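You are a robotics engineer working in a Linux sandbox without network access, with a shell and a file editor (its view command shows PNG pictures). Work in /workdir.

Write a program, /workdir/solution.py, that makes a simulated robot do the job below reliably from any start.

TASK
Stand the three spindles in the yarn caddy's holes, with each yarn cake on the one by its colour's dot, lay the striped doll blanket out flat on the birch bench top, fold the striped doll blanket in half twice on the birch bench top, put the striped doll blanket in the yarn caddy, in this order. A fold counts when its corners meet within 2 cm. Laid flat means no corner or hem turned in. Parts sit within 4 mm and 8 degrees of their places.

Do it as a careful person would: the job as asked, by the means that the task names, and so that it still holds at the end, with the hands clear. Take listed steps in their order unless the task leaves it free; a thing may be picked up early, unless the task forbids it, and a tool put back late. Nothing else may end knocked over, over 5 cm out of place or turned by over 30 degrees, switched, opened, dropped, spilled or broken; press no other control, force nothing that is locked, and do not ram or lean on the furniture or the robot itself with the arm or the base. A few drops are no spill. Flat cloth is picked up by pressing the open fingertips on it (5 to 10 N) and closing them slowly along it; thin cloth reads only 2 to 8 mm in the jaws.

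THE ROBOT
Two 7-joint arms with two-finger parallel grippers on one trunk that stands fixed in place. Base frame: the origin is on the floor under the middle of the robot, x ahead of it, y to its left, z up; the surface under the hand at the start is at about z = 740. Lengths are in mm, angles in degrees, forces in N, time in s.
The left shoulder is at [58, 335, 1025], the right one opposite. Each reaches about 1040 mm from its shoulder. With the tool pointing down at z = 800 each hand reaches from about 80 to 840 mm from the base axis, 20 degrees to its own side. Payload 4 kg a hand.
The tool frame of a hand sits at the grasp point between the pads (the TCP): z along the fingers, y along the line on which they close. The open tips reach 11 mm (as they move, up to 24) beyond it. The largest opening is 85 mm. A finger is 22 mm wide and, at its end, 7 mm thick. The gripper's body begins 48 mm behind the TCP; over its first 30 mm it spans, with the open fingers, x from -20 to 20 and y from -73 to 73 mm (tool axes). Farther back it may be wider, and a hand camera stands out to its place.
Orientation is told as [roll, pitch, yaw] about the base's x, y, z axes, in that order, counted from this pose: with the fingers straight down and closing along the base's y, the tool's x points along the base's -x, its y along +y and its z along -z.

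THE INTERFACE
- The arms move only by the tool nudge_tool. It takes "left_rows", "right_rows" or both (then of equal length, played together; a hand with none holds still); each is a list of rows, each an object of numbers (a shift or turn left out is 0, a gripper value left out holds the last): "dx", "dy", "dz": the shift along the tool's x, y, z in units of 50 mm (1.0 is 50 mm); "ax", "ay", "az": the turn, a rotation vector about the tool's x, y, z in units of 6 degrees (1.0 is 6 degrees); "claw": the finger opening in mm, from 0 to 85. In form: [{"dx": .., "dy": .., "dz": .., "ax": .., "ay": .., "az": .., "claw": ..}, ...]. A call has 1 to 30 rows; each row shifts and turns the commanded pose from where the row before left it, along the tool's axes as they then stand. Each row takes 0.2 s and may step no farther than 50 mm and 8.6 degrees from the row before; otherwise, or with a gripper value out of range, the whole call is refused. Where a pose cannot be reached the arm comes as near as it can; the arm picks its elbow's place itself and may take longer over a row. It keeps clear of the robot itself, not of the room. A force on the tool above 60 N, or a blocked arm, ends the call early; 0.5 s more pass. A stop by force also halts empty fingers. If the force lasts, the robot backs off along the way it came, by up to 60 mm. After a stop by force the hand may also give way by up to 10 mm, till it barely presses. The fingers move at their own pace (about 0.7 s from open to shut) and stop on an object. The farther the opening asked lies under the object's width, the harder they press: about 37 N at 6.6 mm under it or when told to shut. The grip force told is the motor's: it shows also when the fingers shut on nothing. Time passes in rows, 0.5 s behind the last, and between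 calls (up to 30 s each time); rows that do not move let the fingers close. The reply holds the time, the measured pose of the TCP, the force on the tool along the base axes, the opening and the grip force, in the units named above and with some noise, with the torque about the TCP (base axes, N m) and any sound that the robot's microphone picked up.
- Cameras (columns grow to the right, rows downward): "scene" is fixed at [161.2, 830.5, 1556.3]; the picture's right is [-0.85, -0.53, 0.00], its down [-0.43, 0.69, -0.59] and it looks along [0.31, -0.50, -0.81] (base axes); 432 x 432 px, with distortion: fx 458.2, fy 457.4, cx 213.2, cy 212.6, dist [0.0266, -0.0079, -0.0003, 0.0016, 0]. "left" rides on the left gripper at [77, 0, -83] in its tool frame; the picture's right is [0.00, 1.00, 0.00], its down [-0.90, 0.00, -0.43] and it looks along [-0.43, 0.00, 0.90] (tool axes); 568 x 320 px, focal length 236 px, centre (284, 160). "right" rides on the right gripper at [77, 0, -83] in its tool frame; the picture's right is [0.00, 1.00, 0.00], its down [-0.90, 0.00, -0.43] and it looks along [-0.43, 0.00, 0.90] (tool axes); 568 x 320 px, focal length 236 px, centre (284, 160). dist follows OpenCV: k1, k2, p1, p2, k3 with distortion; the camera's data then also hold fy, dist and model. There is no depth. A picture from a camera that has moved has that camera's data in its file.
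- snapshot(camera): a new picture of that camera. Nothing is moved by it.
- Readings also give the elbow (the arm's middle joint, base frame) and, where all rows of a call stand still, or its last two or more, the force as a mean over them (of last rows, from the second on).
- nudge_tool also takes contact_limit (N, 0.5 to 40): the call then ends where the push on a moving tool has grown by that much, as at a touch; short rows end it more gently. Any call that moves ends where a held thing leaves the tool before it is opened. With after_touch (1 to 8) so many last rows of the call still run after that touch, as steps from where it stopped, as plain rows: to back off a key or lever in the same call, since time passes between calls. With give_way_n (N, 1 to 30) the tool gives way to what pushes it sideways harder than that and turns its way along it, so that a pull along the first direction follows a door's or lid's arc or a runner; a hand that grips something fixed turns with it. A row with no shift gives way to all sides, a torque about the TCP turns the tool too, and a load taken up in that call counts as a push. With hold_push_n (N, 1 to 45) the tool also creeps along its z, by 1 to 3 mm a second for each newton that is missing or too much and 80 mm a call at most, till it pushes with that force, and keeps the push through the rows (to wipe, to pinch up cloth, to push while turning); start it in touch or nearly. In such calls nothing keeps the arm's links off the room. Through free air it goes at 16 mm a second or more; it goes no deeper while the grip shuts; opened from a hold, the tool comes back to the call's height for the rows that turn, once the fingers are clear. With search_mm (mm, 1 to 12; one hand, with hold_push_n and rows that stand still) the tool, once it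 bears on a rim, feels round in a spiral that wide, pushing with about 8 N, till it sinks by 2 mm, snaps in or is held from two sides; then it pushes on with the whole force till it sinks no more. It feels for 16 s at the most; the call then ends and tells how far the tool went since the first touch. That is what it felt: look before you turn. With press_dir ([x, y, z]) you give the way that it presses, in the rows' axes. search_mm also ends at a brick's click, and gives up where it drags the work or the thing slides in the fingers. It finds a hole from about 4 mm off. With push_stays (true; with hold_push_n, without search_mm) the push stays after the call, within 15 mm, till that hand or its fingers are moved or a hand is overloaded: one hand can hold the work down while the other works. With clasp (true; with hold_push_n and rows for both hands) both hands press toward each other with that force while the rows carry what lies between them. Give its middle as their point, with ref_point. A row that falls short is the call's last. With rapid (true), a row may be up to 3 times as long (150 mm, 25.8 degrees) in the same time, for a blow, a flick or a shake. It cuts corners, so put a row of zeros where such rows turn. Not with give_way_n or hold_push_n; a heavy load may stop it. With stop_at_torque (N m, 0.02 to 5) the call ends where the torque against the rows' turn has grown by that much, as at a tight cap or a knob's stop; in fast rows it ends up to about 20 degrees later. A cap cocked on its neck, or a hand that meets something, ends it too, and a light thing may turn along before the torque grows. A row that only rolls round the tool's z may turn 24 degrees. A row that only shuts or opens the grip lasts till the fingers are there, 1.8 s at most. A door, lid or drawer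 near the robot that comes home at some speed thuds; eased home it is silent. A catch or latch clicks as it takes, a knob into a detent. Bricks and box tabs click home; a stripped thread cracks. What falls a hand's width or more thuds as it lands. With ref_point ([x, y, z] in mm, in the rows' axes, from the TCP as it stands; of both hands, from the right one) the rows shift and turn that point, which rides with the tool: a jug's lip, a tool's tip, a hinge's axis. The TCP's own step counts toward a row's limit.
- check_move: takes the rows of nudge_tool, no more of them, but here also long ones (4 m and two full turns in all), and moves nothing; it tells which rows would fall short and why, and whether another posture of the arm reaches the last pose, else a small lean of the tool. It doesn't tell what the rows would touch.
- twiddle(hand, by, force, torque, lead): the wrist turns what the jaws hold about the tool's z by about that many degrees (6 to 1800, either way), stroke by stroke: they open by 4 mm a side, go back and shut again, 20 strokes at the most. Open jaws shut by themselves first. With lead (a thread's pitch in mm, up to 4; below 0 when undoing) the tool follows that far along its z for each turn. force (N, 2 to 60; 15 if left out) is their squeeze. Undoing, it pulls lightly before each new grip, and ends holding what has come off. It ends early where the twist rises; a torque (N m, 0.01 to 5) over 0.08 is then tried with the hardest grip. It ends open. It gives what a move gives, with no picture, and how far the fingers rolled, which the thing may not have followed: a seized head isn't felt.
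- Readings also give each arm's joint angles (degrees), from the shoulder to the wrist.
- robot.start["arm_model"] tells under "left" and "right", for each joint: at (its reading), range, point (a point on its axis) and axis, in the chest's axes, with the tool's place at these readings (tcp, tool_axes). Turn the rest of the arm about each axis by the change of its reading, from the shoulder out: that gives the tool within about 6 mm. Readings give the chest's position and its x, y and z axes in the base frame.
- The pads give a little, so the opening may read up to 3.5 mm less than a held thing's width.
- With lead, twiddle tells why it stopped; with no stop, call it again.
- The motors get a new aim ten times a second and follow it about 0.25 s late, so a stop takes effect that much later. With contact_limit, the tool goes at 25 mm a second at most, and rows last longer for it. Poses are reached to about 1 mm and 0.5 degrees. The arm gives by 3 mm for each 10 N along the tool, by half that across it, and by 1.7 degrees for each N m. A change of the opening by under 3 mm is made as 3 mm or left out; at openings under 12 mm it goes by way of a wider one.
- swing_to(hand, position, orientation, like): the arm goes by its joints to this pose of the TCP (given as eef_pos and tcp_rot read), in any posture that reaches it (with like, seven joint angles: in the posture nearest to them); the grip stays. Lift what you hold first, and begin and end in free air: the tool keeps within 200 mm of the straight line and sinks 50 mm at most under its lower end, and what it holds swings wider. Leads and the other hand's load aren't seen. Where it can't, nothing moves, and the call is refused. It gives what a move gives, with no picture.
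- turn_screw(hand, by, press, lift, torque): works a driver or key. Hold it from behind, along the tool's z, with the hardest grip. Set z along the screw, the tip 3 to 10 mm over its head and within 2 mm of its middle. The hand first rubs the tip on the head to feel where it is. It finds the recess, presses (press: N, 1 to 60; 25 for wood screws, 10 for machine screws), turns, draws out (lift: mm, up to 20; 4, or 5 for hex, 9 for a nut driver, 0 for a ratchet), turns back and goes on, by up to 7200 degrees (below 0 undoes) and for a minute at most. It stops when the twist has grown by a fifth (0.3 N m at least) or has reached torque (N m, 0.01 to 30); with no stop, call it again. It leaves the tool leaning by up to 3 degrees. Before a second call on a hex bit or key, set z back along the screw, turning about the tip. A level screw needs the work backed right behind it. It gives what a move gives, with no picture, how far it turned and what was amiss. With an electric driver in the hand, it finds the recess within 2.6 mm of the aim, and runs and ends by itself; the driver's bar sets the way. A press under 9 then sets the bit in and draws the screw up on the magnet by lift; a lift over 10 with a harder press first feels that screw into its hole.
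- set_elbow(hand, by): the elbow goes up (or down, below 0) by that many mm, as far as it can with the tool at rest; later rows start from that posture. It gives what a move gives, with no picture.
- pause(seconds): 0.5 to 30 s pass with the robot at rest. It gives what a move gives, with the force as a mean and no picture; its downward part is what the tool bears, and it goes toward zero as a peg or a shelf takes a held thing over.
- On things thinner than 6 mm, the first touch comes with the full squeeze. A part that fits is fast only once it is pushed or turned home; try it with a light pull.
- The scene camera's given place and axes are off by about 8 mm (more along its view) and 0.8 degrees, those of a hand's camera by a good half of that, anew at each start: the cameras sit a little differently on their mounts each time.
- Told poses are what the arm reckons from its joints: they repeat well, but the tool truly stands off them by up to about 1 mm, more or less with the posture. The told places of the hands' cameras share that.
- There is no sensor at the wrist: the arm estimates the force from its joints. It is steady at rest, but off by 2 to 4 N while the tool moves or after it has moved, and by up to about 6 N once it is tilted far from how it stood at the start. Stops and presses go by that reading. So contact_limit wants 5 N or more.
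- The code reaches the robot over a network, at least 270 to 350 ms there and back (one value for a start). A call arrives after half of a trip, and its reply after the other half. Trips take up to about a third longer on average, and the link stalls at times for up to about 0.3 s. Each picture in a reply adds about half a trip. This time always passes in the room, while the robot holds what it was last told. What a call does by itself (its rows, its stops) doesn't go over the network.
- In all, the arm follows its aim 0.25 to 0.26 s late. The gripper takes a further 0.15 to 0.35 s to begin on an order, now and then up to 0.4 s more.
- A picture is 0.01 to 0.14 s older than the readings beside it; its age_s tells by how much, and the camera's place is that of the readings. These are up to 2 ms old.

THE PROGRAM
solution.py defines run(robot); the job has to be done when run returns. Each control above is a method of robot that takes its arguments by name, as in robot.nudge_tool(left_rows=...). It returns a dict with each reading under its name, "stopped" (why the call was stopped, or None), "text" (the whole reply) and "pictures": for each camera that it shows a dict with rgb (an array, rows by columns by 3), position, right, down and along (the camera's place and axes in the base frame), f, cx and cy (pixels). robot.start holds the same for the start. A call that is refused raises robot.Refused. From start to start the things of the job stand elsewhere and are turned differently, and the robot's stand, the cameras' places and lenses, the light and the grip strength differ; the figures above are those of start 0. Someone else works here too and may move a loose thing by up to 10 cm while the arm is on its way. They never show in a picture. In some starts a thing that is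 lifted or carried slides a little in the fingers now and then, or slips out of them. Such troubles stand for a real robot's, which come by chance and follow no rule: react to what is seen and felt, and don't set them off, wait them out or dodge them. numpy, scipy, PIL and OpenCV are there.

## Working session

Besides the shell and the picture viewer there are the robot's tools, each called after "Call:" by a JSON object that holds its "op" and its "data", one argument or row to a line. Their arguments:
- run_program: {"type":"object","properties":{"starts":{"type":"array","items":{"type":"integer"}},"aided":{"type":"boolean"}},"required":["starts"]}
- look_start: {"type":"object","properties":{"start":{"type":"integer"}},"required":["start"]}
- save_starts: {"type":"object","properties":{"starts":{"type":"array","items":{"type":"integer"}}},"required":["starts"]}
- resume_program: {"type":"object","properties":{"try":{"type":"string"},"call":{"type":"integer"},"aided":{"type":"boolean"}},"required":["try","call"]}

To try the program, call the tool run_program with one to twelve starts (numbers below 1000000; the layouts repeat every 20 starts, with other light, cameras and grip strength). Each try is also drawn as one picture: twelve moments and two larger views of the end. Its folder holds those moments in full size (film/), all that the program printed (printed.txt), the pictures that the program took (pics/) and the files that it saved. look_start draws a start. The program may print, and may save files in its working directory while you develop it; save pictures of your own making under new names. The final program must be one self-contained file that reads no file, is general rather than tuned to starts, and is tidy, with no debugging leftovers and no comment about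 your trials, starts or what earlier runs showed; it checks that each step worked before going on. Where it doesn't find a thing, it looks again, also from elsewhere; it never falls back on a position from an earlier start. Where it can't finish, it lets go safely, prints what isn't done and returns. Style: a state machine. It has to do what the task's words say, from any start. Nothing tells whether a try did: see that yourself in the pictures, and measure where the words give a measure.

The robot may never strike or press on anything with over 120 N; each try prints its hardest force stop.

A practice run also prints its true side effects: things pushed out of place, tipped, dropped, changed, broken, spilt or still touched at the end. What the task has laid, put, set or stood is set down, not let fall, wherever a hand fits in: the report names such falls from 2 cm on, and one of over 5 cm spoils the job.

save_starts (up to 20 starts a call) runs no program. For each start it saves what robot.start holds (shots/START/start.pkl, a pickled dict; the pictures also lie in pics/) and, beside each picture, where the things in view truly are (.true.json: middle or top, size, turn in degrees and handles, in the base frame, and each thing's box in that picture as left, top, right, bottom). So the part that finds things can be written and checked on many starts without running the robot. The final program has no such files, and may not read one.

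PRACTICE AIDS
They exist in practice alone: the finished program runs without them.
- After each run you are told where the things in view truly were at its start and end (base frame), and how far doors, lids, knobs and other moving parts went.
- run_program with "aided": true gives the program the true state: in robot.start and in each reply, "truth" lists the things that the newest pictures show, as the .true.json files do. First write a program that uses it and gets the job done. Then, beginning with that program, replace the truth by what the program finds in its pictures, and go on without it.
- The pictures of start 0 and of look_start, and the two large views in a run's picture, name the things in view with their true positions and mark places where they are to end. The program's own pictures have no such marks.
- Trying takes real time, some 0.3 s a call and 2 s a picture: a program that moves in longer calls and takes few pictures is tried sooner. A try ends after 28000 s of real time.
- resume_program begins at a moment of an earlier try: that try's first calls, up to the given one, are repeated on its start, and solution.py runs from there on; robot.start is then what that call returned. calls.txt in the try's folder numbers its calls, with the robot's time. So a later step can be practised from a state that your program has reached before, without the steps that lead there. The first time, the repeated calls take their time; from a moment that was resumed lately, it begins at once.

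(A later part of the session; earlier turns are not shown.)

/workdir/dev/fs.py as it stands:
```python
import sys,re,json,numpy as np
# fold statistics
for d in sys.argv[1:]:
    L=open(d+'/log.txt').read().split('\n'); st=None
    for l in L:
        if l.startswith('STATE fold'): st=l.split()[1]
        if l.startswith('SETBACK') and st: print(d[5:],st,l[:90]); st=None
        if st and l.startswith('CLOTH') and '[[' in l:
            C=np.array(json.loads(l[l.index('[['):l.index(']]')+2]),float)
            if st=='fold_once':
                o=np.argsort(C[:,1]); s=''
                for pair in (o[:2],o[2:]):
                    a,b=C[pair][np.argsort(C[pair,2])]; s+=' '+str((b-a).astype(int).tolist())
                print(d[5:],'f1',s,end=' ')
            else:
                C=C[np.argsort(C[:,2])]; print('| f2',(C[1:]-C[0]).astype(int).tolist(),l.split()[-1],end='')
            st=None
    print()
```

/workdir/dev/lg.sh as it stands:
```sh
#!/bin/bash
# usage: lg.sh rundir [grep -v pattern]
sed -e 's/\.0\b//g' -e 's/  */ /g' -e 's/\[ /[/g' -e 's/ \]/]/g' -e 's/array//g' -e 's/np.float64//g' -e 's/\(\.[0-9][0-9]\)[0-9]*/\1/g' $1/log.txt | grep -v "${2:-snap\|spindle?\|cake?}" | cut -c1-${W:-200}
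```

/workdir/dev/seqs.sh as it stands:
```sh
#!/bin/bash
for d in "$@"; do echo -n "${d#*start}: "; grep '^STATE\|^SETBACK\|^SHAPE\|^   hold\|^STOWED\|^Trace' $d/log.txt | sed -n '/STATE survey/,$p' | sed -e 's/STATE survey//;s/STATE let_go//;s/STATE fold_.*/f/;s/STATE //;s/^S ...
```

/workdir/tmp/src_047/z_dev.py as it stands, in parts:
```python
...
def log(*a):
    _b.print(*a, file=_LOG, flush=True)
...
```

Call:
{"op": "run_program", "data": {
  "starts": [240,241,242,243,244,245,246,247,248,251,253,257],
  "aided": true
}}

```text
start 240: the program ran to its end; ended at 256 s after 99 calls; force stops 0; side effects: none; picture: runs/048_start240/film.png
truly, at the start (base frame, mm): caddy spindle middle [491.0, 493.0, 752.0], turned 91.0 degrees; yarn cake middle [397.0, 552.0, 766.0], turned -89.0 degrees; caddy spindle middle [490.0, 553.0, 752.0], turned 91.0 degrees; yarn cake middle [396.0, 632.0, 766.0], turned -89.0 degrees; caddy spindle middle [490.0, 613.0, 752.0], turned 91.0 degrees; yarn cake middle [398.0, 472.0, 766.0], turned -89.0 degrees; striped doll blanket middle [447.0, 170.0, 765.0], its own corners [[462.0, 151.0, 743.0], [462.0, 260.0, 743.0], [402.0, 236.0, 758.0], [377.0, 44.0, 743.0]], 26% lying open; birch bench top top [635.0, 455.0, 740.0], turned -90.0 degrees; yarn caddy top [446.0, 553.0, 746.0], turned 91.0 degrees; yarn caddy middle [402.0, 552.0, 756.0], turned 91.0 degrees; orange jumper middle [663.0, -137.0, 769.0], its own corners (two of the hem, then the upper outer ends) [[769.0, -144.0, 744.0], [565.0, -208.0, 743.0], [609.0, -148.0, 743.0], [660.0, -86.0, 743.0]], the middle of its top edge [694.0, -192.0, 741.0], 17% lying open
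truly, at the end (base frame, mm): caddy spindle middle [491.0, 493.0, 752.0], turned 91.0 degrees; yarn cake middle [397.0, 552.0, 766.0], turned -89.0 degrees; caddy spindle middle [490.0, 553.0, 752.0], turned 91.0 degrees; yarn cake middle [396.0, 632.0, 766.0], turned -89.0 degrees; caddy spindle middle [490.0, 613.0, 752.0], turned 91.0 degrees; yarn cake middle [398.0, 472.0, 766.0], turned -89.0 degrees; striped doll blanket middle [421.0, 58.0, 754.0], its own corners [[356.0, -19.0, 744.0], [356.0, -22.0, 749.0], [354.0, -10.0, 755.0], [369.0, -14.0, 743.0]], 25% lying open; birch bench top top [635.0, 455.0, 740.0], turned -90.0 degrees; yarn caddy top [446.0, 553.0, 746.0], turned 91.0 degrees

start 241: the program ran to its end; ended at 294 s after 114 calls; force stops 0; side effects: none; picture: runs/048_start241/film.png
truly, at the start (base frame, mm): caddy spindle middle [575.0, 413.0, 752.0], turned 63.0 degrees; yarn cake middle [519.0, 508.0, 766.0], turned -117.0 degrees; caddy spindle middle [602.0, 467.0, 752.0], turned 63.0 degrees; yarn cake middle [554.0, 580.0, 766.0], turned -116.0 degrees; caddy spindle middle [629.0, 520.0, 752.0], turned 63.0 degrees; yarn cake middle [483.0, 437.0, 766.0], turned -116.0 degrees; striped doll blanket middle [397.0, 120.0, 765.0], its own corners [[412.0, 101.0, 743.0], [412.0, 210.0, 743.0], [352.0, 186.0, 758.0], [327.0, -6.0, 743.0]], 26% lying open; birch bench top top [585.0, 405.0, 740.0], turned -90.0 degrees; yarn caddy top [562.0, 486.0, 746.0], turned 64.0 degrees; yarn caddy middle [523.0, 506.0, 756.0], turned 64.0 degrees; orange jumper middle [613.0, -187.0, 769.0], its own corners (two of the hem, then the upper outer ends) [[719.0, -194.0, 744.0], [515.0, -258.0, 743.0], [559.0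, -198.0, 743.0], [610.0, -136.0, 743.0]], the middle of its top edge [644.0, -242.0, 741.0], 17% lying open
truly, at the end (base frame, mm): caddy spindle middle [575.0, 413.0, 752.0], turned 63.0 degrees; yarn cake middle [519.0, 508.0, 766.0], turned -117.0 degrees; caddy spindle middle [602.0, 467.0, 752.0], turned 63.0 degrees; yarn cake middle [554.0, 580.0, 766.0], turned -116.0 degrees; caddy spindle middle [629.0, 520.0, 752.0], turned 63.0 degrees; yarn cake middle [483.0, 437.0, 766.0], turned -116.0 degrees; striped doll blanket middle [408.0, -1.0, 755.0], its own corners [[345.0, -67.0, 743.0], [332.0, -54.0, 757.0], [331.0, -61.0, 747.0], [337.0, -61.0, 745.0]], 25% lying open; birch bench top top [585.0, 405.0, 740.0], turned -90.0 degrees; yarn caddy top [562.0, 486.0, 746.0], turned 64.0 degrees; orange jumper middle [613.0, -187.0, 769.0], its own corners (two of the hem, then the upper outer ends) [[719.0, -194.0, 744.0], [515.0, -258.0, 743.0], [559.0, -198.0, 743.0], [610.0, -136.0, 743.0]], the middle of its top edge [644.0, -242.0, 741.0], 17% lying open

start 242: the program ran to its end; ended at 263 s after 98 calls; force stops 0; side effects: none; picture: runs/048_start242/film.png
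truly, at the start (base frame, mm): caddy spindle middle [598.0, 674.0, 752.0], turned 156.0 degrees; yarn cake middle [505.0, 614.0, 766.0], turned -24.0 degrees; caddy spindle middle [543.0, 699.0, 752.0], turned 156.0 degrees; yarn cake middle [432.0, 647.0, 766.0], turned -24.0 degrees; caddy spindle middle [489.0, 724.0, 752.0], turned 156.0 degrees; yarn cake middle [578.0, 581.0, 766.0], turned -24.0 degrees; striped doll blanket middle [447.0, 171.0, 765.0], its own corners [[462.0, 152.0, 743.0], [462.0, 260.0, 743.0], [402.0, 236.0, 758.0], [377.0, 44.0, 743.0]], 26% lying open; birch bench top top [635.0, 455.0, 740.0], turned -90.0 degrees; yarn caddy top [525.0, 658.0, 746.0], turned 156.0 degrees; yarn caddy middle [507.0, 618.0, 756.0], turned 156.0 degrees; orange jumper middle [663.0, -137.0, 769.0], its own corners (two of the hem, then the upper outer ends) [[769.0, -144.0, 744.0], [565.0, -207.0, 743.0], [609.0, -148.0, 743.0], [660.0, -86.0, 743.0]], the middle of its top edge [694.0, -191.0, 741.0], 17% lying open
truly, at the end (base frame, mm): caddy spindle middle [598.0, 674.0, 752.0], turned 156.0 degrees; yarn cake middle [505.0, 614.0, 766.0], turned -24.0 degrees; caddy spindle middle [543.0, 699.0, 752.0], turned 156.0 degrees; yarn cake middle [432.0, 647.0, 766.0], turned -24.0 degrees; caddy spindle middle [489.0, 724.0, 752.0], turned 156.0 degrees; yarn cake middle [578.0, 581.0, 766.0], turned -24.0 degrees; striped doll blanket middle [394.0, 54.0, 754.0], its own corners [[332.0, -22.0, 743.0], [324.0, -8.0, 760.0], [332.0, -25.0, 751.0], [325.0, -19.0, 747.0]], 25% lying open; birch bench top top [635.0, 455.0, 740.0], turned -90.0 degrees; yarn caddy top [525.0, 658.0, 746.0], turned 156.0 degrees

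start 243: the program ran to its end; ended at 369 s after 146 calls; force stops 0; side effects: none; picture: runs/048_start243/film.png
truly, at the start (base frame, mm): caddy spindle middle [554.0, 400.0, 752.0], turned 108.0 degrees; yarn cake middle [446.0, 428.0, 766.0], turned -72.0 degrees; caddy spindle middle [535.0, 457.0, 752.0], turned 108.0 degrees; yarn cake middle [422.0, 505.0, 766.0], turned -72.0 degrees; caddy spindle middle [517.0, 514.0, 752.0], turned 108.0 degrees; yarn cake middle [471.0, 352.0, 766.0], turned -72.0 degrees; striped doll blanket middle [397.0, 20.0, 765.0], its own corners [[412.0, 1.0, 743.0], [412.0, 110.0, 743.0], [352.0, 86.0, 758.0], [327.0, -106.0, 743.0]], 26% lying open; birch bench top top [585.0, 305.0, 740.0], turned -90.0 degrees; yarn caddy top [493.0, 444.0, 746.0], turned 108.0 degrees; yarn caddy middle [451.0, 430.0, 756.0], turned 108.0 degrees
truly, at the end (base frame, mm): caddy spindle middle [554.0, 400.0, 752.0], turned 108.0 degrees; yarn cake middle [446.0, 428.0, 766.0], turned -72.0 degrees; caddy spindle middle [535.0, 457.0, 752.0], turned 108.0 degrees; yarn cake middle [422.0, 505.0, 766.0], turned -72.0 degrees; caddy spindle middle [517.0, 514.0, 752.0], turned 108.0 degrees; yarn cake middle [471.0, 352.0, 766.0], turned -72.0 degrees; striped doll blanket middle [361.0, 17.0, 756.0], its own corners [[276.0, -18.0, 753.0], [304.0, -49.0, 752.0], [291.0, -49.0, 744.0], [275.0, -40.0, 747.0]], 25% lying open; birch bench top top [585.0, 305.0, 740.0], turned -90.0 degrees; yarn caddy top [493.0, 444.0, 746.0], turned 108.0 degrees; orange jumper middle [613.0, -287.0, 769.0], its own corners (two of the hem, then the upper outer ends) [[719.0, -294.0, 744.0], [515.0, -358.0, 743.0], [559.0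, -298.0, 743.0], [610.0, -236.0, 743.0]], the middle of its top edge [644.0, -342.0, 741.0], 17% lying open

start 244: the program ran to its end; ended at 558 s after 227 calls; force stops 0; side effects: none; picture: runs/048_start244/film.png
truly, at the start (base frame, mm): caddy spindle middle [650.0, 542.0, 752.0], turned 124.0 degrees; yarn cake middle [539.0, 538.0, 766.0], turned -56.0 degrees; caddy spindle middle [616.0, 591.0, 752.0], turned 124.0 degrees; yarn cake middle [494.0, 604.0, 766.0], turned -55.0 degrees; caddy spindle middle [582.0, 641.0, 752.0], turned 124.0 degrees; yarn cake middle [584.0, 472.0, 766.0], turned -55.0 degrees; striped doll blanket middle [497.0, 120.0, 765.0], its own corners [[512.0, 101.0, 743.0], [512.0, 210.0, 743.0], [452.0, 186.0, 758.0], [427.0, -6.0, 743.0]], 26% lying open; birch bench top top [685.0, 405.0, 740.0], turned -90.0 degrees; yarn caddy top [579.0, 566.0, 746.0], turned 125.0 degrees; yarn caddy middle [543.0, 541.0, 756.0], turned 125.0 degrees
truly, at the end (base frame, mm): caddy spindle middle [650.0, 542.0, 752.0], turned 124.0 degrees; yarn cake middle [539.0, 538.0, 766.0], turned -56.0 degrees; caddy spindle middle [616.0, 591.0, 752.0], turned 124.0 degrees; yarn cake middle [494.0, 604.0, 766.0], turned -55.0 degrees; caddy spindle middle [582.0, 641.0, 752.0], turned 124.0 degrees; yarn cake middle [584.0, 472.0, 766.0], turned -55.0 degrees; striped doll blanket middle [584.0, 68.0, 749.0], its own corners [[492.0, 188.0, 743.0], [512.0, -78.0, 743.0], [508.0, 29.0, 743.0], [503.0, 192.0, 743.0]], 45% lying open; birch bench top top [685.0, 405.0, 740.0], turned -90.0 degrees; yarn caddy top [579.0, 566.0, 746.0], turned 125.0 degrees; orange jumper middle [713.0, -187.0, 769.0],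 its own corners (two of the hem, then the upper outer ends) [[819.0, -194.0, 744.0], [615.0, -258.0, 743.0], [659.0, -198.0, 743.0], [710.0, -136.0, 743.0]], the middle of its top edge [744.0, -242.0, 741.0], 17% lying open; yarn caddy middle [543.0, 541.0, 756.0], turned 125.0 degrees; low basket middle [797.0, -410.0, 770.0], turned -91.0 degrees

start 245: the program ran to its end; ended at 266 s after 102 calls; force stops 0; side effects: none; picture: runs/048_start245/film.png
truly, at the start (base frame, mm): caddy spindle middle [504.0, 314.0, 752.0], turned 67.0 degrees; yarn cake middle [441.0, 406.0, 766.0], turned -113.0 degrees; caddy spindle middle [527.0, 369.0, 752.0], turned 67.0 degrees; yarn cake middle [473.0, 480.0, 766.0], turned -113.0 degrees; caddy spindle middle [551.0, 424.0, 752.0], turned 67.0 degrees; yarn cake middle [410.0, 332.0, 766.0], turned -113.0 degrees; striped doll blanket middle [397.0, 20.0, 765.0], its own corners [[412.0, 1.0, 743.0], [412.0, 110.0, 743.0], [352.0, 86.0, 758.0], [327.0, -106.0, 743.0]], 26% lying open; birch bench top top [585.0, 305.0, 740.0], turned -90.0 degrees; yarn caddy top [486.0, 387.0, 746.0], turned 67.0 degrees; yarn caddy middle [446.0, 404.0, 756.0], turned 67.0 degrees; orange jumper middle [613.0, -287.0, 769.0], its own corners (two of the hem, then the upper outer ends) [[719.0, -294.0, 744.0], [515.0, -358.0, 743.0], [559.0, -298.0, 743.0], [610.0, -236.0, 743.0]], the middle of its top edge [644.0, -342.0, 741.0], 17% lying open
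truly, at the end (base frame, mm): caddy spindle middle [504.0, 314.0, 752.0], turned 67.0 degrees; yarn cake middle [441.0, 406.0, 766.0], turned -113.0 degrees; caddy spindle middle [527.0, 369.0, 752.0], turned 67.0 degrees; yarn cake middle [473.0, 480.0, 766.0], turned -113.0 degrees; caddy spindle middle [551.0, 424.0, 752.0], turned 67.0 degrees; yarn cake middle [410.0, 332.0, 766.0], turned -113.0 degrees; striped doll blanket middle [402.0, -46.0, 752.0], its own corners [[338.0, -117.0, 747.0], [333.0, -119.0, 752.0], [330.0, -104.0, 758.0], [328.0, -110.0, 743.0]], 26% lying open; birch bench top top [585.0, 305.0, 740.0], turned -90.0 degrees; yarn caddy top [486.0, 387.0, 746.0], turned 67.0 degrees; orange jumper middle [613.0, -287.0, 769.0], its own corners (two of the hem, then the upper outer ends) [[719.0, -294.0, 744.0], [515.0, -358.0, 743.0], [559.0, -298.0, 743.0], [610.0, -236.0, 743.0]], the middle of its top edge [644.0, -342.0, 741.0], 17% lying open

start 246: the program ran to its end; ended at 587 s after 226 calls; force stops 0; side effects: none; picture: runs/048_start246/film.png
truly, at the start (base frame, mm): caddy spindle middle [526.0, 688.0, 752.0], turned 163.0 degrees; yarn cake middle [442.0, 616.0, 766.0], turned -17.0 degrees; caddy spindle middle [469.0, 706.0, 752.0], turned 163.0 degrees; yarn cake middle [365.0, 640.0, 766.0], turned -17.0 degrees; caddy spindle middle [412.0, 723.0, 752.0], turned 163.0 degrees; yarn cake middle [518.0, 593.0, 766.0], turned -17.0 degrees; striped doll blanket middle [447.0, 170.0, 765.0], its own corners [[462.0, 151.0, 743.0], [462.0, 260.0, 743.0], [402.0, 236.0, 758.0], [377.0, 44.0, 743.0]], 26% lying open; birch bench top top [635.0, 455.0, 740.0], turned -90.0 degrees; yarn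 caddy top [456.0, 663.0, 746.0], turned 163.0 degrees; yarn caddy middle [443.0, 621.0, 756.0], turned 163.0 degrees; orange jumper middle [663.0, -137.0, 769.0], its own corners (two of the hem, then the upper outer ends) [[769.0, -144.0, 744.0], [565.0, -208.0, 743.0], [609.0, -148.0, 743.0], [660.0, -86.0, 743.0]], the middle of its top edge [694.0, -192.0, 741.0], 17% lying open
truly, at the end (base frame, mm): caddy spindle middle [526.0, 688.0, 752.0], turned 163.0 degrees; yarn cake middle [442.0, 616.0, 766.0], turned -17.0 degrees; caddy spindle middle [469.0, 706.0, 752.0], turned 163.0 degrees; yarn cake middle [365.0, 640.0, 766.0], turned -17.0 degrees; caddy spindle middle [412.0, 723.0, 752.0], turned 163.0 degrees; yarn cake middle [518.0, 593.0, 766.0], turned -17.0 degrees; striped doll blanket middle [510.0, 139.0, 743.0], its own corners [[667.0, -11.0, 746.0], [692.0, 262.0, 743.0], [357.0, 293.0, 743.0], [330.0, 16.0, 743.0]], 100% lying open; birch bench top top [635.0, 455.0, 740.0], turned -90.0 degrees; yarn caddy top [456.0, 663.0, 746.0], turned 163.0 degrees; orange jumper middle [663.0, -137.0, 769.0], its own corners (two of the hem, then the upper outer ends) [[769.0, -144.0, 744.0], [565.0, -208.0, 743.0], [609.0, -148.0, 743.0], [660.0, -86.0, 743.0]], the middle of its top edge [694.0, -192.0, 741.0], 17% lying open; low basket middle [722.0, -336.0, 770.0], turned -91.0 degrees; yarn caddy middle [443.0, 621.0, 756.0], turned 163.0 degrees

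start 247: the program ran to its end; ended at 333 s after 125 calls; force stops 0; side effects: none; picture: runs/048_start247/film.png
truly, at the start (base frame, mm): caddy spindle middle [519.0, 712.0, 752.0], turned -158.0 degrees; yarn cake middle [499.0, 602.0, 766.0], turned 22.0 degrees; caddy spindle middle [463.0, 689.0, 752.0], turned -158.0 degrees; yarn cake middle [425.0, 572.0, 766.0], turned 22.0 degrees; caddy spindle middle [408.0, 666.0, 752.0], turned -158.0 degrees; yarn cake middle [573.0, 633.0, 766.0], turned 22.0 degrees; striped doll blanket middle [447.0, 170.0, 765.0], its own corners [[462.0, 151.0, 743.0], [462.0, 260.0, 743.0], [402.0, 236.0, 758.0], [377.0, 44.0, 743.0]], 26% lying open; birch bench top top [635.0, 455.0, 740.0], turned -90.0 degrees; yarn caddy top [480.0, 648.0, 746.0], turned -158.0 degrees; yarn caddy middle [497.0, 607.0, 756.0], turned -158.0 degrees; orange jumper middle [663.0, -137.0, 769.0], its own corners (two of the hem, then the upper outer ends) [[769.0, -144.0, 744.0], [565.0, -208.0, 743.0], [609.0, -148.0, 743.0], [660.0, -86.0, 743.0]], the middle of its top edge [694.0, -192.0, 741.0], 17% lying open
truly, at the end (base frame, mm): caddy spindle middle [519.0, 712.0, 752.0], turned -158.0 degrees; yarn cake middle [499.0, 602.0, 766.0], turned 22.0 degrees; caddy spindle middle [463.0, 689.0, 752.0], turned -158.0 degrees; yarn cake middle [425.0, 572.0, 766.0], turned 22.0 degrees; caddy spindle middle [408.0, 666.0, 752.0], turned -158.0 degrees; yarn cake middle [573.0, 633.0, 766.0], turned 22.0 degrees; striped doll blanket middle [410.0, 45.0, 759.0], its own corners [[352.0, -14.0, 745.0], [324.0, -20.0, 743.0], [327.0, -12.0, 748.0], [409.0, -24.0, 743.0]], 22% lying open; birch bench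 top top [635.0, 455.0, 740.0], turned -90.0 degrees

start 248: the program ran to its end; ended at 259 s after 102 calls; force stops 0; side effects: none; picture: runs/048_start248/film.png
truly, at the start (base frame, mm): caddy spindle middle [578.0, 372.0, 752.0], turned 93.0 degrees; yarn cake middle [482.0, 428.0, 766.0], turned -87.0 degrees; caddy spindle middle [575.0, 432.0, 752.0], turned 93.0 degrees; yarn cake middle [478.0, 508.0, 766.0], turned -87.0 degrees; caddy spindle middle [573.0, 492.0, 752.0], turned 93.0 degrees; yarn cake middle [486.0, 348.0, 766.0], turned -87.0 degrees; striped doll blanket middle [397.0, 20.0, 765.0], its own corners [[412.0, 1.0, 743.0], [412.0, 110.0, 743.0], [352.0, 86.0, 758.0], [327.0, -106.0, 743.0]], 26% lying open; birch bench top top [585.0, 305.0, 740.0], turned -90.0 degrees; yarn caddy top [531.0, 430.0, 746.0], turned 93.0 degrees; yarn caddy middle [487.0, 428.0, 756.0], turned 93.0 degrees; orange jumper middle [613.0, -287.0, 769.0], its own corners (two of the hem, then the upper outer ends) [[719.0, -294.0, 744.0], [515.0, -358.0, 743.0], [559.0, -298.0, 743.0], [610.0, -236.0, 743.0]], the middle of its top edge [644.0, -342.0, 741.0], 17% lying open
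truly, at the end (base frame, mm): caddy spindle middle [578.0, 372.0, 752.0], turned 93.0 degrees; yarn cake middle [482.0, 428.0, 766.0], turned -87.0 degrees; caddy spindle middle [575.0, 432.0, 752.0], turned 93.0 degrees; yarn cake middle [478.0, 508.0, 766.0], turned -87.0 degrees; caddy spindle middle [573.0, 492.0, 752.0], turned 93.0 degrees; yarn cake middle [486.0, 348.0, 766.0], turned -87.0 degrees; striped doll blanket middle [400.0, -13.0, 753.0], its own corners [[338.0, -92.0, 748.0], [342.0, -97.0, 752.0], [338.0, -84.0, 758.0], [351.0, -91.0, 743.0]], 26% lying open; birch bench top top [585.0, 305.0, 740.0], turned -90.0 degrees; yarn caddy top [531.0, 430.0, 746.0], turned 93.0 degrees; orange jumper middle [613.0, -287.0, 769.0], its own corners (two of the hem, then the upper outer ends) [[719.0, -294.0, 744.0], [515.0, -358.0, 743.0], [559.0, -298.0, 743.0], [610.0, -236.0, 743.0]], the middle of its top edge [644.0, -342.0, 741.0], 17% lying open

start 251: the program ran to its end; ended at 257 s after 101 calls; force stops 0; side effects: none; picture: runs/048_start251/film.png
truly, at the start (base frame, mm): caddy spindle middle [301.0, 485.0, 752.0], turned -90.0 degrees; yarn cake middle [395.0, 425.0, 766.0], turned 90.0 degrees; caddy spindle middle [301.0, 425.0, 752.0], turned -90.0 degrees; yarn cake middle [395.0, 345.0, 766.0], turned 90.0 degrees; caddy spindle middle [301.0, 365.0, 752.0], turned -90.0 degrees; yarn cake middle [395.0, 505.0, 766.0], turned 90.0 degrees; striped doll blanket middle [397.0, 21.0, 765.0], its own corners [[412.0, 2.0, 743.0], [412.0, 110.0, 743.0], [352.0, 86.0, 758.0], [327.0, -106.0, 743.0]], 26% lying open; birch bench top top [585.0, 305.0, 740.0], turned -90.0 degrees; yarn caddy top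 [346.0, 425.0, 746.0], turned -90.0 degrees; yarn caddy middle [390.0, 425.0, 756.0], turned -90.0 degrees
truly, at the end (base frame, mm): caddy spindle middle [301.0, 485.0, 752.0], turned -90.0 degrees; yarn cake middle [395.0, 425.0, 766.0], turned 90.0 degrees; caddy spindle middle [301.0, 425.0, 752.0], turned -90.0 degrees; yarn cake middle [395.0, 345.0, 766.0], turned 90.0 degrees; caddy spindle middle [301.0, 365.0, 752.0], turned -90.0 degrees; yarn cake middle [395.0, 505.0, 766.0], turned 90.0 degrees; striped doll blanket middle [406.0, -11.0, 754.0], its own corners [[346.0, -69.0, 743.0], [324.0, -62.0, 752.0], [336.0, -79.0, 749.0], [333.0, -72.0, 744.0]], 26% lying open; birch bench top top [585.0, 305.0, 740.0], turned -90.0 degrees; yarn caddy top [346.0, 425.0, 746.0], turned -90.0 degrees; orange jumper middle [613.0, -287.0, 769.0], its own corners (two of the hem, then the upper outer ends) [[719.0, -294.0, 744.0], [515.0, -357.0, 743.0], [559.0, -298.0, 743.0], [610.0, -236.0, 743.0]], the middle of its top edge [644.0, -341.0, 741.0], 17% lying open

start 253: the program ran to its end; ended at 255 s after 97 calls; force stops 0; side effects: none; picture: runs/048_start253/film.png
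truly, at the start (base frame, mm): caddy spindle middle [399.0, 452.0, 752.0], turned -19.0 degrees; yarn cake middle [486.0, 522.0, 766.0], turned 161.0 degrees; caddy spindle middle [456.0, 433.0, 752.0], turned -19.0 degrees; yarn cake middle [561.0, 496.0, 766.0], turned 161.0 degrees; caddy spindle middle [512.0, 414.0, 752.0], turned -19.0 degrees; yarn cake middle [410.0, 547.0, 766.0], turned 161.0 degrees; striped doll blanket middle [447.0, 170.0, 765.0], its own corners [[462.0, 151.0, 743.0], [462.0, 260.0, 743.0], [402.0, 236.0, 758.0], [377.0, 44.0, 743.0]], 26% lying open; birch bench top top [635.0, 455.0, 740.0], turned -90.0 degrees; yarn caddy top [470.0, 475.0, 746.0], turned -19.0 degrees; yarn caddy middle [484.0, 517.0, 756.0], turned -19.0 degrees; orange jumper middle [663.0, -137.0, 769.0], its own corners (two of the hem, then the upper outer ends) [[769.0, -144.0, 744.0], [565.0, -208.0, 743.0], [609.0, -148.0, 743.0], [660.0, -86.0, 743.0]], the middle of its top edge [694.0, -192.0, 741.0], 17% lying open
truly, at the end (base frame, mm): caddy spindle middle [399.0, 452.0, 752.0], turned -19.0 degrees; yarn cake middle [486.0, 522.0, 766.0], turned 161.0 degrees; caddy spindle middle [456.0, 433.0, 752.0], turned -19.0 degrees; yarn cake middle [561.0, 496.0, 766.0], turned 161.0 degrees; caddy spindle middle [512.0, 414.0, 752.0], turned -19.0 degrees; yarn cake middle [410.0, 547.0, 766.0], turned 161.0 degrees; striped doll blanket middle [407.0, 33.0, 754.0], its own corners [[337.0, -29.0, 743.0], [328.0, -13.0, 768.0], [346.0, -19.0, 754.0], [328.0, -27.0, 750.0]], 25% lying open; birch bench top top [635.0, 455.0, 740.0], turned -90.0 degrees; yarn caddy top [470.0, 475.0, 746.0], turned -19.0 degrees

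start 257: the program ran to its end; ended at 221 s after 86 calls; force stops 0; side effects: none; picture: runs/048_start257/film.png
truly, at the start (base frame, mm): caddy spindle middle [385.0, 475.0, 752.0], turned -21.0 degrees; yarn cake middle [474.0, 542.0, 766.0], turned 159.0 degrees; caddy spindle middle [441.0, 454.0, 752.0], turned -21.0 degrees; yarn cake middle [549.0, 514.0, 766.0], turned 159.0 degrees; caddy spindle middle [497.0, 433.0, 752.0], turned -21.0 degrees; yarn cake middle [399.0, 570.0, 766.0], turned 159.0 degrees; striped doll blanket middle [397.0, 170.0, 765.0], its own corners [[412.0, 151.0, 743.0], [412.0, 260.0, 743.0], [352.0, 236.0, 758.0], [327.0, 44.0, 743.0]], 26% lying open; birch bench top top [585.0, 455.0, 740.0], turned -90.0 degrees; yarn caddy top [457.0, 496.0, 746.0], turned -21.0 degrees; yarn caddy middle [472.0, 537.0, 756.0], turned -21.0 degrees; orange jumper middle [613.0, -137.0, 769.0], its own corners (two of the hem, then the upper outer ends) [[719.0, -144.0, 744.0], [515.0, -208.0, 743.0], [559.0, -148.0, 743.0], [610.0, -86.0, 743.0]], the middle of its top edge [644.0, -192.0, 741.0], 17% lying open
truly, at the end (base frame, mm): caddy spindle middle [385.0, 475.0, 752.0], turned -21.0 degrees; yarn cake middle [474.0, 542.0, 766.0], turned 159.0 degrees; caddy spindle middle [441.0, 454.0, 752.0], turned -21.0 degrees; yarn cake middle [549.0, 514.0, 766.0], turned 159.0 degrees; caddy spindle middle [497.0, 433.0, 752.0], turned -21.0 degrees; yarn cake middle [399.0, 570.0, 766.0], turned 159.0 degrees; striped doll blanket middle [411.0, 33.0, 756.0], its own corners [[357.0, -23.0, 748.0], [338.0, -24.0, 765.0], [340.0, -30.0, 752.0], [336.0, -24.0, 744.0]], 25% lying open; birch bench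 top top [585.0, 455.0, 740.0], turned -90.0 degrees; yarn caddy top [457.0, 496.0, 746.0], turned -21.0 degrees; low basket middle [618.0, -345.0, 770.0], turned -87.0 degrees
```

```bash
cd /workdir; cat > dev/ex.sh <<'E'
#!/bin/bash
for d in "$@"; do dev/seqs.sh $d | cut -c1-160 | tr '\n' ' '; grep -h '^KIND' $d/log.txt; python3 dev/fs.py $d | tr -d ',' | sed -E 's/[0-9]+_start[0-9]+//g' | cut -c1-${W:-260}; grep -h "${P:-^TR\|^REL}" $d/log.txt | grep -v 'carried' | tr -d ',' | sed -e 's/REL [^ ]* //' -e 's/\[\[/[/;s/\]\]/]/' | tr '\n' ' ' | sed 's/before/\n   B/g;s/after/->/g;s/TR 91/\n   91/g;s/TR //g' | tail -n +2; echo; done
E
chmod +x dev/ex.sh; dev/ex.sh runs/048_*
```

```text
240:  h158 h194 S1 f S2 f S3  KIND 0.5 0 64/46
 f1  [3 -4 11] [-10 -10 10] | f2 [[3 279 0] [-7 269 10] [3 -4 11]] 283.2/283.0
   91 [1 -1 3] [-3 3 14] [114 10 103] [124 22 98] 56 [1 -1 3] [-3 3 14] [75 10 67] [84 22 61] 26 [1 -1 3] [-3 3 14] [46 10 51] [65 20 39] 
   B [6 -2 3] [3 1 8] [0 5 13] [9 11 20] 22/13 -> [5 2 3] [0 -2 7] [-4 1 12] [6 1 18] 15/10 
   B [8 2 3] [3 -2 7] [-1 1 12] [9 1 18] 15/10 -> [1 23 3] [-3 9 4] [-6 9 9] [6 8 15] 20/16 
241:  h159 h195 h191 S1 f S2 f S3  KIND 0.5 22 48/46
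 f1  [3 3 14] [-2 -4 10] | f2 [[-3 279 0] [-5 275 10] [3 3 14]] 279.0/279.0
   91 [2 -1 3] [4 3 17] [94 -26 101] [127 -16 94] 56 [2 -1 3] [4 3 17] [56 -19 68] [90 -9 59] 26 [0 2 3] [2 5 17] [32 0 49] [61 6 50] 
   B [-4 8 3] [-3 9 13] [2 2 12] [12 1 19] 24/17 -> [-2 4 3] [1 -1 11] [2 -7 14] [11 -6 25] 27/16 
   B [-2 8 3] [1 3 11] [2 -3 14] [11 -2 25] 27/16 -> [-5 9 3] [1 1 5] [1 -5 7] [8 -4 17] 23/18 
242:  h158 h185 S1 f S2 f S3  KIND 0.36 0 48/38
 f1  [-2 -4 11] [1 -3 10] | f2 [[-6 277 0] [-5 274 10] [-2 -4 11]] 281.2/281.0
   91 [0 -1 3] [-3 -2 14] [53 15 103] [118 6 96] 56 [0 -1 3] [-3 -2 14] [40 2 79] [82 5 61] 26 [0 -1 3] [-4 -2 14] [20 7 54] [65 5 34] 
   B [4 4 3] [0 1 8] [-2 4 13] [12 0 18] 17/15 -> [3 9 3] [-1 -7 14] [-4 -4 20] [12 -8 31] 34/19 
   B [7 16 3] [4 0 14] [1 3 20] [17 0 31] 34/19 -> [-5 3 3] [-2 -4 7] [-8 3 11] [9 -5 20] 23/19 
243:  h158 S1 f h204 h168 S1 f S2 f S3  KIND 0.5 0 34/44
 f1  [63 -5 11] [37 -8 9]  f1  [-2 -2 10] [-11 -8 11] | f2 [[34 277 0] [-2 -2 10] [23 269 11]] 281.5/281.3
   91 [0 0 3] [-2 -2 13] [85 0 101] [116 20 85] 56 [0 0 3] [-2 -3 13] [36 2 69] [79 20 55] 26 [0 0 3] [-2 -3 13] [7 7 39] [54 21 46] 
   B [4 1 3] [1 -2 9] [-1 8 13] [11 16 19] 23/21 -> [30 -27 6] [8 -23 9] [3 -12 6] [9 2 17] 38/36 
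   B [27 1 6] [5 4 9] [0 15 6] [5 29 17] 38/36 -> [33 -20 13] [11 -19 7] [3 -3 4] [4 10 12] 42/42 
244:  h158 h193 S1 f h202 h200 h195 S1 f S2 f h0 h137 h153  KIND 0.5 22 64/46
 f1  [56 3 10] [33 -3 10]  f1  [-24 -3 3] [-20 -7 6] | f2 [[-10 279 0] [-24 -3 3] [-30 272 6]] 282.4/282.3
   91 [0 0 3] [-1 -24 6] [115 -36 106] [118 -15 103] 56 [0 0 3] [-1 -24 6] [77 -30 71] [81 -9 64] 26 [-2 2 3] [-4 -21 7] [57 -17 47] [63 4 31] 
245:  h157 h189 S1 f S2 f S3  KIND 0.36 0 48/46
 f1  [-1 -2 10] [-6 -5 11] | f2 [[2 279 0] [-1 -2 10] [-4 274 11]] 281.2/281.0
   91 [1 0 3] [-1 -1 12] [101 3 112] [114 11 100] 56 [1 0 3] [-1 -1 12] [65 4 77] [77 12 64] 26 [-2 0 3] [-4 0 12] [46 4 48] [59 9 31] 
   B [5 0 3] [3 -1 9] [1 3 13] [12 6 19] 18/11 -> [5 3 3] [0 -1 8] [-2 -2 13] [13 -6 21] 21/15 
   B [9 10 3] [4 6 8] [2 5 13] [16 1 21] 21/15 -> [4 -11 3] [-4 -1 7] [-6 -6 12] [10 -9 18] 19/15 
246:  h157 h192 S1 f h203 h197 S1 f h200 h197 S1 f h201 h199  KIND 0.5 0 48/38
 f1  [46 -6 11] [50 -10 11]  f1  [-21 0 3] [26 7 0]  f1  [-18 -2 3] [25 7 0] 

247:  h158 h193 h187 h194 S1 f S2 f S3  KIND 0.5 22 34/44
 f1  [3 -3 5] [-7 -5 12] | f2 [[1 -278 2] [4 -281 7] [-7 -5 12]] 281.1/281.0
   91 [1 0 5] [-2 3 10] [118 -11 105] [126 1 102] 56 [1 0 5] [-2 3 10] [79 -6 71] [88 6 64] 26 [-2 4 4] [-5 6 10] [53 9 52] [67 15 36] 
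   B [4 8 3] [1 10 7] [-1 4 11] [13 8 19] 18/15 -> [-7 22 3] [7 0 3] [1 -11 3] [9 -7 16] 36/34 
   B [-7 36 3] [6 13 3] [-1 2 3] [8 6 16] 36/34 -> [-1 82 3] [6 25 5] [-1 -3 3] [7 0 8] 85/85 
248:  h158 h196 S1 f S2 f S3  KIND 0.36 0 64/46
 f1  [2 0 8] [-2 -5 6] | f2 [[-2 -5 6] [3 -277 6] [5 -277 14]] 277.4/277.0
   91 [0 0 9] [0 2 17] [101 2 107] [105 3 97] 56 [0 0 9] [0 2 17] [65 3 73] [70 5 61] 26 [-3 1 9] [-3 2 16] [47 2 44] [53 3 30] 
   B [4 3 8] [4 5 13] [1 4 20] [13 3 22] 17/12 -> [2 -1 3] [-3 1 9] [-8 0 15] [6 -2 19] 17/14 
   B [11 1 3] [6 2 9] [1 1 15] [15 0 19] 17/14 -> [2 10 3] [3 -3 8] [-3 0 12] [10 -2 18] 21/15 
251:  h157 h191 S1 f S2 f S3  KIND 0.5 0 48/46
 f1  [2 -3 13] [-1 -5 6] | f2 [[6 279 2] [5 274 8] [2 -3 13]] 282.2/282.0
   91 [3 0 3] [0 2 16] [84 -2 102] [140 36 70] 56 [3 0 3] [0 2 16] [40 -1 67] [102 29 40] 26 [2 -2 3] [-1 0 15] [11 5 42] [87 24 27] 
   B [5 0 3] [2 0 10] [0 7 14] [15 2 18] 18/16 -> [4 11 3] [0 -1 20] [-2 2 25] [16 -7 29] 34/22 
   B [8 18 3] [4 6 20] [2 9 25] [20 0 29] 34/22 -> [9 17 3] [5 4 4] [-2 8 9] [15 -5 12] 25/23 
253:  h158 h196 S1 f S2 f S3  KIND 0.5 22 48/38
 f1  [2 -6 12] [-4 -9 9] | f2 [[-8 278 0] [-12 269 9] [2 -6 12]] 284.4/284.2
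   91 [1 0 3] [-4 2 15] [47 49 56] [133 0 87] 56 [1 0 3] [-4 2 15] [22 37 24] [96 6 54] 26 [-1 2 3] [-7 5 15] [10 38 13] [79 24 39] 
   B [5 0 3] [-1 3 15] [14 33 13] [16 0 22] 36/34 -> [4 -9 5] [1 -10 12] [11 14 13] [15 -13 22] 29/27 
   B [5 3 5] [2 2 12] [12 25 13] [16 -2 22] 29/27 -> [0 1 3] [1 -8 10] [10 10 14] [15 -9 28] 31/20 
257:  h159 S1 f S2 f S3  KIND 0.36 0 34/44
 f1  [0 -3 11] [-1 -7 12] | f2 [[0 277 2] [0 -3 11] [-1 270 14]] 280.1/280.0
   91 [1 -1 3] [-1 -1 14] [60 7 107] [122 22 97] 56 [1 -1 3] [-1 -1 14] [30 4 75] [86 23 58] 26 [1 -1 3] [-2 -1 13] [18 3 51] [65 16 24] 
   B [6 -1 3] [3 -2 8] [0 -1 13] [12 0 20] 18/12 -> [3 -10 3] [4 -11 8] [-1 -8 11] [6 -8 24] 21/7 
   B [6 -3 3] [7 -4 8] [2 -1 11] [9 -1 24] 21/7 -> [5 16 8] [4 -5 4] [-2 -1 12] [4 -3 25] 26/21 
```

```bash
cd /workdir; grep -n -A32 'def fold(' runs/026_start100/solution.py | head -70; grep -n 'FOLD_WAY =\|^FOLD_SHIFT' -A1 runs/026_start100/solution.py; grep -n -A8 'def release' runs/026_start100/solution.py; for s in 243 244 246; do W=170 dev/lg.sh runs/048_start$s 'snap' | grep -m1 -B4 -A24 'STATE fold_once' | grep 'CLOTH\|SHAPE\|pinch\|nudge'; done
```

```text
1398:    def fold(self, nips, ends, way, flick):
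1399-        """Carry edges over to where they are to end.  Returns False where that is out of reach."""
1400-        ways = {nip.hand: [pose(at(end + back * unit(nip.edge - end), BENCH + 24 + height), nip.heading)
1401-                           for back, height in way] for nip, end in zip(nips, ends)}
1402-        if not all(self.in_reach(nip) and self.body.chain[nip.hand].ease(ways[nip.hand][-1]) > 4 for nip in nips):
1403-            return False
1404-        self.pinch(nips)
1405-        self.way_down = {nip.hand: [ways[nip.hand][2], ways[nip.hand][0], nip.pose(27, 21)] for nip in nips}
1406-        self.body.go_both(ways, pace=25)
1407-        self.release(60, flick * unit(ends[0] - nips[0].edge))
1408-        return True
1409-
1410-    def fold_once(self):
1411-        """Lay the far hem on the near one."""
1412-        near, far = (pair[np.argsort(-pair[:, 1])] for pair in self.corners[np.argsort(self.corners[..., 0].sum(1))])
1413-        leftward = unit(far[0] - far[1])
1414-        insets = np.array([-14 * leftward, 14 * leftward])
1415-        nips = [Nip(hand, edge, -left_of(leftward), 1) for hand, edge in zip(HANDS, far + insets)]
1416-        if leftward[1] < 0.8 or not self.fold(nips, near + insets - FOLD_SHIFT * leftward, FIRST_FOLD_WAY, 25):
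1417-            return self.spread
1418-        self.place = (3 * near + far).mean(0) / 4
1419-        return self.survey
1420-
1421-    def fold_twice(self):
1422-        """Seen from the hems, lay the left half on the right one."""
1423-        leftward = left_of(self.corners[1].sum(0) - self.corners[0].sum(0))
1424-        right, left = np.argsort(self.corners.sum(0) @ leftward)
1425-        leftward, edge = unit(self.corners[1, left] - self.corners[1, right]), self.corners[:, left].mean(0)
1426-        nip = Nip('left', edge - FOLD_SHIFT / 2 * leftward, leftward, -1)
1427-        if not self.fold([nip], [edge - BLANKET_WIDTH * leftward + 2 * left_of(leftward)], SECOND_FOLD_WAY, 0):
1428-            return self.spread
1429-        self.place = edge - 0.75 * BLANKET_WIDTH * leftward
1430-        return self.survey
1192:FOLD_SHIFT = 7.0           # the inner layer needs less cloth round the second crease, so it is laid aside by this
1193-PACKET_WIDTH, PACKET_THICKNESS, PACKET_BITE = 142.0, 12.0, 46.0
--
1199:FIRST_FOLD_WAY = ((297, 56), (247, 116), (172, 141), (107, 121), (66, 71), (53, 41), (51, 24))
1200:SECOND_FOLD_WAY = ((233, 46), (193, 86), (138, 106), (83, 91), (46, 56), (32, 26))
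1201-# Ways of the inner fingertip with the folded blanket, the distance counted inward from its hems.
1318:    def release(self, opening, aside):
1319-        """Open the hands, shift them aside while they do, and lift them."""
1320-        body, hands = self.body, list(self.way_down)
1321-        self.way_down = {}
1322-        body.move({hand: [np.r_[shifted(body.aim[hand], at(aside * share, 0)), opening * share]
1323-                          for share in (0.25, 0.5, 0.75, 1, 1, 1)] for hand in hands})
1324-        body.go_both({hand: [shifted(body.aim[hand], 80 * UP)] for hand in hands})
1325-
1326-    def let_go(self):
CLOTH [[348, -94, 743], [347, 184, 746], [679, 183, 743], [681, -92, 743]] open 1 top 747 spread 433.3/433.3
SHAPE 1 [[680, -90], [679, 182], [349, -93], [345, 183]]
 #32 nudge l [666.9 168.8 861.7 90. 0.1 -0.2] F [-0.1 0.1 -0.9] o 42.5 0 q [13 52 -3 58 3 69 -106] t91/293 
 #33 nudge r [666.6 -77.4 861.3 89.9 0.2 0.3] F [1. 0.7 -0.6] o 42.5 0 q [23 57 1 48 -1 75 68] t96/301 
 #35 nudge l [667.2 168.8 787.6 90. 0.1 -0.3] F [0.5 0.6 -0.7] o 42.5 0 q [14 57 -3 62 3 60 -106] t98/307 
 #35 nudge r [666.3 -76.9 786.6 89.9 0.2 0.3] F [0.3 0.7 0.6] o 42.5 0 q [23 62 2 52 -3 66 69] t98/307 
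 #36 nudge l [667.7 169. 765.4 90. -0. -0.3] F [-1.2 0.7 3.2] o 42.8 1 q [14 59 -2 63 3 58 -106] t100/314 
 #36 nudge r [666.9 -77. 765.2 89.9 0.2 0.4] F [-0.1 1. 3.6] o 42.8 1 q [23 63 2 53 -3 64 69] t100/314 
 #37 nudge l [649.8 169. 768.3 90.1 0.1 -0.4] F [0. 1. 3.9] o 4.3 23 q [14 57 -2 68 2 55 -107] t102/340 
 #37 nudge r [649.5 -76.8 767.3 90. 0.1 -0.1] F [1.1 0.3 4.1] o 6.1 7 q [24 61 2 59 -2 61 68] t102/340 
 #38 nudge l [649.8 169.1 768.3 90.1 0.1 -0.4] F [0. 1. 3.8] o 4.3 24 q [14 57 -2 68 2 55 -107] t103/362 
 #38 nudge r [649.5 -76.8 767.3 90. 0.1 -0.1] F [1.2 0.3 4.1] o 6.1 7 q [24 61 2 59 -2 61 68] t103/362 
 pinch 0 [('left', 4.3), ('right', 6.1)]
 #39 nudge l [398.3 165.4 787.6 90.2 -0. 0.1] F [-0.1 0.1 -0.2] o 4.3 24 q [23 34 -4 119 4 28 -120] t109/410 
 #39 nudge r [400.3 -82.5 787.8 90. -0. 0.1] F [-0.4 1.5 1.2] o 4 24 q [36 37 0 111 -1 33 55] t109/410 
 #40 nudge l [373.7 164.6 787.5 90.2 0.1 -0.2] F [-0.4 -0.1 -1.6] o 59.8 0 q [26 32 -3 123 4 25 -122] t111/426 
 #40 nudge r [375.7 -82.4 787.7 89.9 -0. 0.2] F [0.8 0.7 0.8] o 60.5 0 q [38 35 0 114 -1 31 53] t111/426 
 #41 nudge l [373.4 165.6 867.3 90.2 0. -0.3] F [0.4 0. -0.5] o 59.8 0 q [23 21 -5 119 3 40 -121] t112/429 
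 #41 nudge r [376.1 -82.6 868.5 89.9 0.1 0.1] F [0.7 -0.6 -0.5] o 60.5 0 q [38 26 0 110 0 44 52] t112/429 
 #42 nudge r [329.7 -330.5 1079.5 -0.3 -0.1 0.2] F [1.1 0.3 0.7] o 85.3 0 q [20 -6 19 106 2 80 -2] t116/435 
 #43 nudge l [305.7 37.3 1128.2 4.5 25.2 0.] F [0.3 1.6 -2.3] o 85.3 0 q [45 2 -26 94 26 77 -79] t120/445 
CLOTH [[349, -90, 743], [356, 188, 746], [393, 180, 755], [412, -95, 754]] open 0.48 top 768 spread 288.6/288.5
CLOTH [[677, -56, 743], [677, 219, 743], [339, 218, 743], [340, -60, 743]] open 1 top 747 spread 437.5/437.5
SHAPE 1 [[679, -56], [675, 218], [341, -60], [338, 217]]
 #41 nudge l [662.5 206.1 862.3 90.6 0.3 -0.2] F [1.9 1.2 -1.1] o 42.5 0 q [18 51 13 62 -10 68 -96] t123/475 
 #42 nudge r [665.8 -43.1 861. 90.8 -0.3 0.] F [1.8 2.1 -1.3] o 42.5 0 q [23 60 -7 42 6 78 63] t127/483 
 #44 nudge l [663.2 205.4 786.9 90.5 0.2 0.] F [1.7 1.4 0.7] o 42.5 0 q [17 56 12 66 -12 59 -95] t129/487 
 #44 nudge r [665.5 -42.8 786.4 90.8 -0.3 0.] F [-0.3 1.7 -1.4] o 42.5 0 q [23 64 -7 47 7 69 62] t129/487 
 #45 nudge l [662.6 205. 765.3 90.5 0.1 0.] F [1.3 1.7 3.1] o 42.5 1 q [17 58 12 67 -12 57 -95] t131/495 
 #45 nudge r [665.5 -43.1 765.1 90.8 -0.2 0.1] F [0.6 -0.9 3.7] o 42.5 2 q [23 66 -7 48 7 67 62] t131/495 
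 #46 nudge l [645.6 204.9 767.2 90.7 -0.1 -0.3] F [3.9 0.4 4.7] o 5 9 q [18 55 12 72 -12 54 -94] t134/525 
 #46 nudge r [649. -42.9 767.4 91.1 0.1 -0.1] F [3.1 1.8 3.1] o 4.7 40 q [23 63 -7 54 7 63 62] t134/525 
 #47 nudge l [645.6 204.9 767.2 90.7 -0.1 -0.3] F [3.8 0.4 4.6] o 5 9 q [18 55 12 72 -12 54 -94] t135/534 
 #47 nudge r [649. -42.9 767.4 91.1 0.1 -0.1] F [3.1 1.8 3.2] o 4.7 40 q [23 63 -7 54 7 63 62] t135/534 
 pinch 0 [('left', 5), ('right', 4.7)]
 #48 nudge l [391.1 202. 787.9 90.6 0.3 -0.1] F [1.1 -0.5 -1.4] o 4.7 8 q [28 32 9 123 -11 26 -101] t140/575 
 #48 nudge r [392.9 -49.7 786.7 91.1 -0. 0.] F [1.7 3.7 -0.5] o 4.3 40 q [35 38 -7 108 8 34 44] t140/575 
 #49 nudge l [366.1 201.9 787.6 90.6 0.3 0.] F [1.1 1.1 -0.9] o 60.8 0 q [30 30 9 128 -11 23 -102] t142/591 
 #49 nudge r [368.3 -51.2 786.7 90.7 0.1 0.1] F [2.8 0.6 -1.5] o 60.5 0 q [37 37 -7 112 8 32 42] t142/591 
 #50 nudge l [366.4 201.2 868.2 90.6 0.2 -0.1] F [1.2 0.7 0.4] o 60.8 0 q [34 19 14 123 -7 39 -106] t143/595 
 #50 nudge r [368.3 -50.7 867. 90.6 0.2 0.1] F [0.5 0.5 -0.4] o 60.5 0 q [35 28 -10 107 6 45 43] t143/595 
 #51 nudge r [330.2 -331.9 1079.3 -0.1 0.1 0.1] F [2.6 0.5 -0.8] o 85.3 0 q [12 -6 11 106 1 80 -1] t146/601 
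 #52 nudge l [298.6 92. 1128.6 -7.7 25.1 0.3] F [-0.1 0.9 -1.7] o 85.3 0 q [57 -9 -6 105 21 71 -59] t151/608 
CLOTH [[401, -59, 753], [376, 214, 753], [343, 217, 743], [345, -62, 743]] open 0.48 top 765 spread 282.2/282
CLOTH [[671, -9, 743], [680, 268, 743], [343, 276, 743], [336, -1, 743]] open 1 top 746 spread 436.7/436.7
SHAPE 1 [[670, -9], [675, 265], [333, -4], [338, 274]]
 #41 nudge l [663.1 253.5 862.1 88.9 0.1 -0.3] F [-1. -0.6 0.1] o 41.9 0 q [12 49 10 65 -9 66 -91] t124/489 
 #42 nudge r [657.1 4.7 862.3 89. -0. 0.1] F [1.2 -1.2 0.1] o 42.8 0 q [26 63 -10 35 9 82 56] t129/496 
 #44 nudge l [663.7 252.9 788.3 88.9 0.1 -0.1] F [-0.5 -0.7 0.9] o 42.5 0 q [12 55 10 68 -10 58 -90] t130/501 
 #44 nudge r [656.7 3.8 785.7 88.9 -0. 0.3] F [0.9 -2.4 -1.2] o 42.5 0 q [26 67 -10 41 10 73 56] t130/501 
 #45 nudge l [663.4 252.7 765.7 88.9 0.1 0.] F [-0.1 -0.8 1.7] o 42.5 0 q [11 57 9 69 -9 55 -91] t132/509 
 #45 nudge r [657.2 4.2 765. 88.9 0.1 0.3] F [1.1 -1.7 3.9] o 42.8 1 q [26 68 -10 42 10 70 56] t132/509 
 #46 nudge l [645.6 253.6 767.5 88.9 -0.1 0.] F [1.8 -0.4 3.2] o 5.6 6 q [12 54 8 74 -9 53 -90] t135/536 
 #46 nudge r [640.5 4.5 768. 88.7 0.3 0.] F [2.9 -0.8 3.8] o 5.6 8 q [26 66 -10 48 10 67 54] t135/536 
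 #47 nudge l [645.6 253.6 767.5 88.9 -0.1 0.] F [1.8 -0.2 3.5] o 5.6 7 q [12 54 8 74 -9 53 -90] t136/549 
 #47 nudge r [640.5 4.5 768. 88.7 0.3 0.] F [2.9 -0.8 3.8] o 5.6 7 q [26 66 -10 48 10 67 54] t136/549 
 pinch 0 [('left', 5.6), ('right', 5.6)]
 #48 nudge l [390.8 256.8 788.4 89. -0. 0.1] F [-0.2 -1.9 1.5] o 5.6 5 q [18 31 8 126 -10 24 -91] t141/595 
 #48 nudge r [384.8 5.2 787. 88.8 0.1 0.4] F [1.3 -0.6 -1.4] o 5.3 6 q [38 42 -11 101 11 39 33] t141/595 
 #49 nudge l [366.3 257.7 788.5 89. 0.2 -0.1] F [1. -0.1 1.] o 60.1 0 q [19 29 8 131 -10 21 -92] t143/624 
 #49 nudge r [359.9 5.7 787.5 88.8 0. 0.1] F [1.9 -1.3 -1.5] o 60.5 0 q [41 40 -10 104 10 37 31] t143/624 
 #50 nudge l [365.9 258. 868.2 89. 0.1 -0.2] F [-0.4 -0.9 0.1] o 60.1 0 q [21 17 10 126 -5 37 -97] t145/626 
 #50 nudge r [360.3 4.9 867.9 88.8 0. 0.1] F [1.7 -1.2 -1.8] o 60.5 0 q [40 32 -12 101 8 49 33] t145/626 
 #51 nudge r [329. -331.4 1079.5 0.1 -0. 0.] F [1.3 0.2 -1.3] o 85.2 0 q [10 -6 10 106 1 80 -1] t149/634 
 #52 nudge l [293.9 136.6 1129. -1.4 25.4 0.2] F [-0.3 0.6 -0.3] o 84.9 0 q [47 -13 -11 108 20 72 -60] t153/640 
CLOTH [[386, -9, 754], [397, 265, 754], [347, 275, 743], [340, -3, 743]] open 0.48 top 765 spread 286.9/286.7
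```

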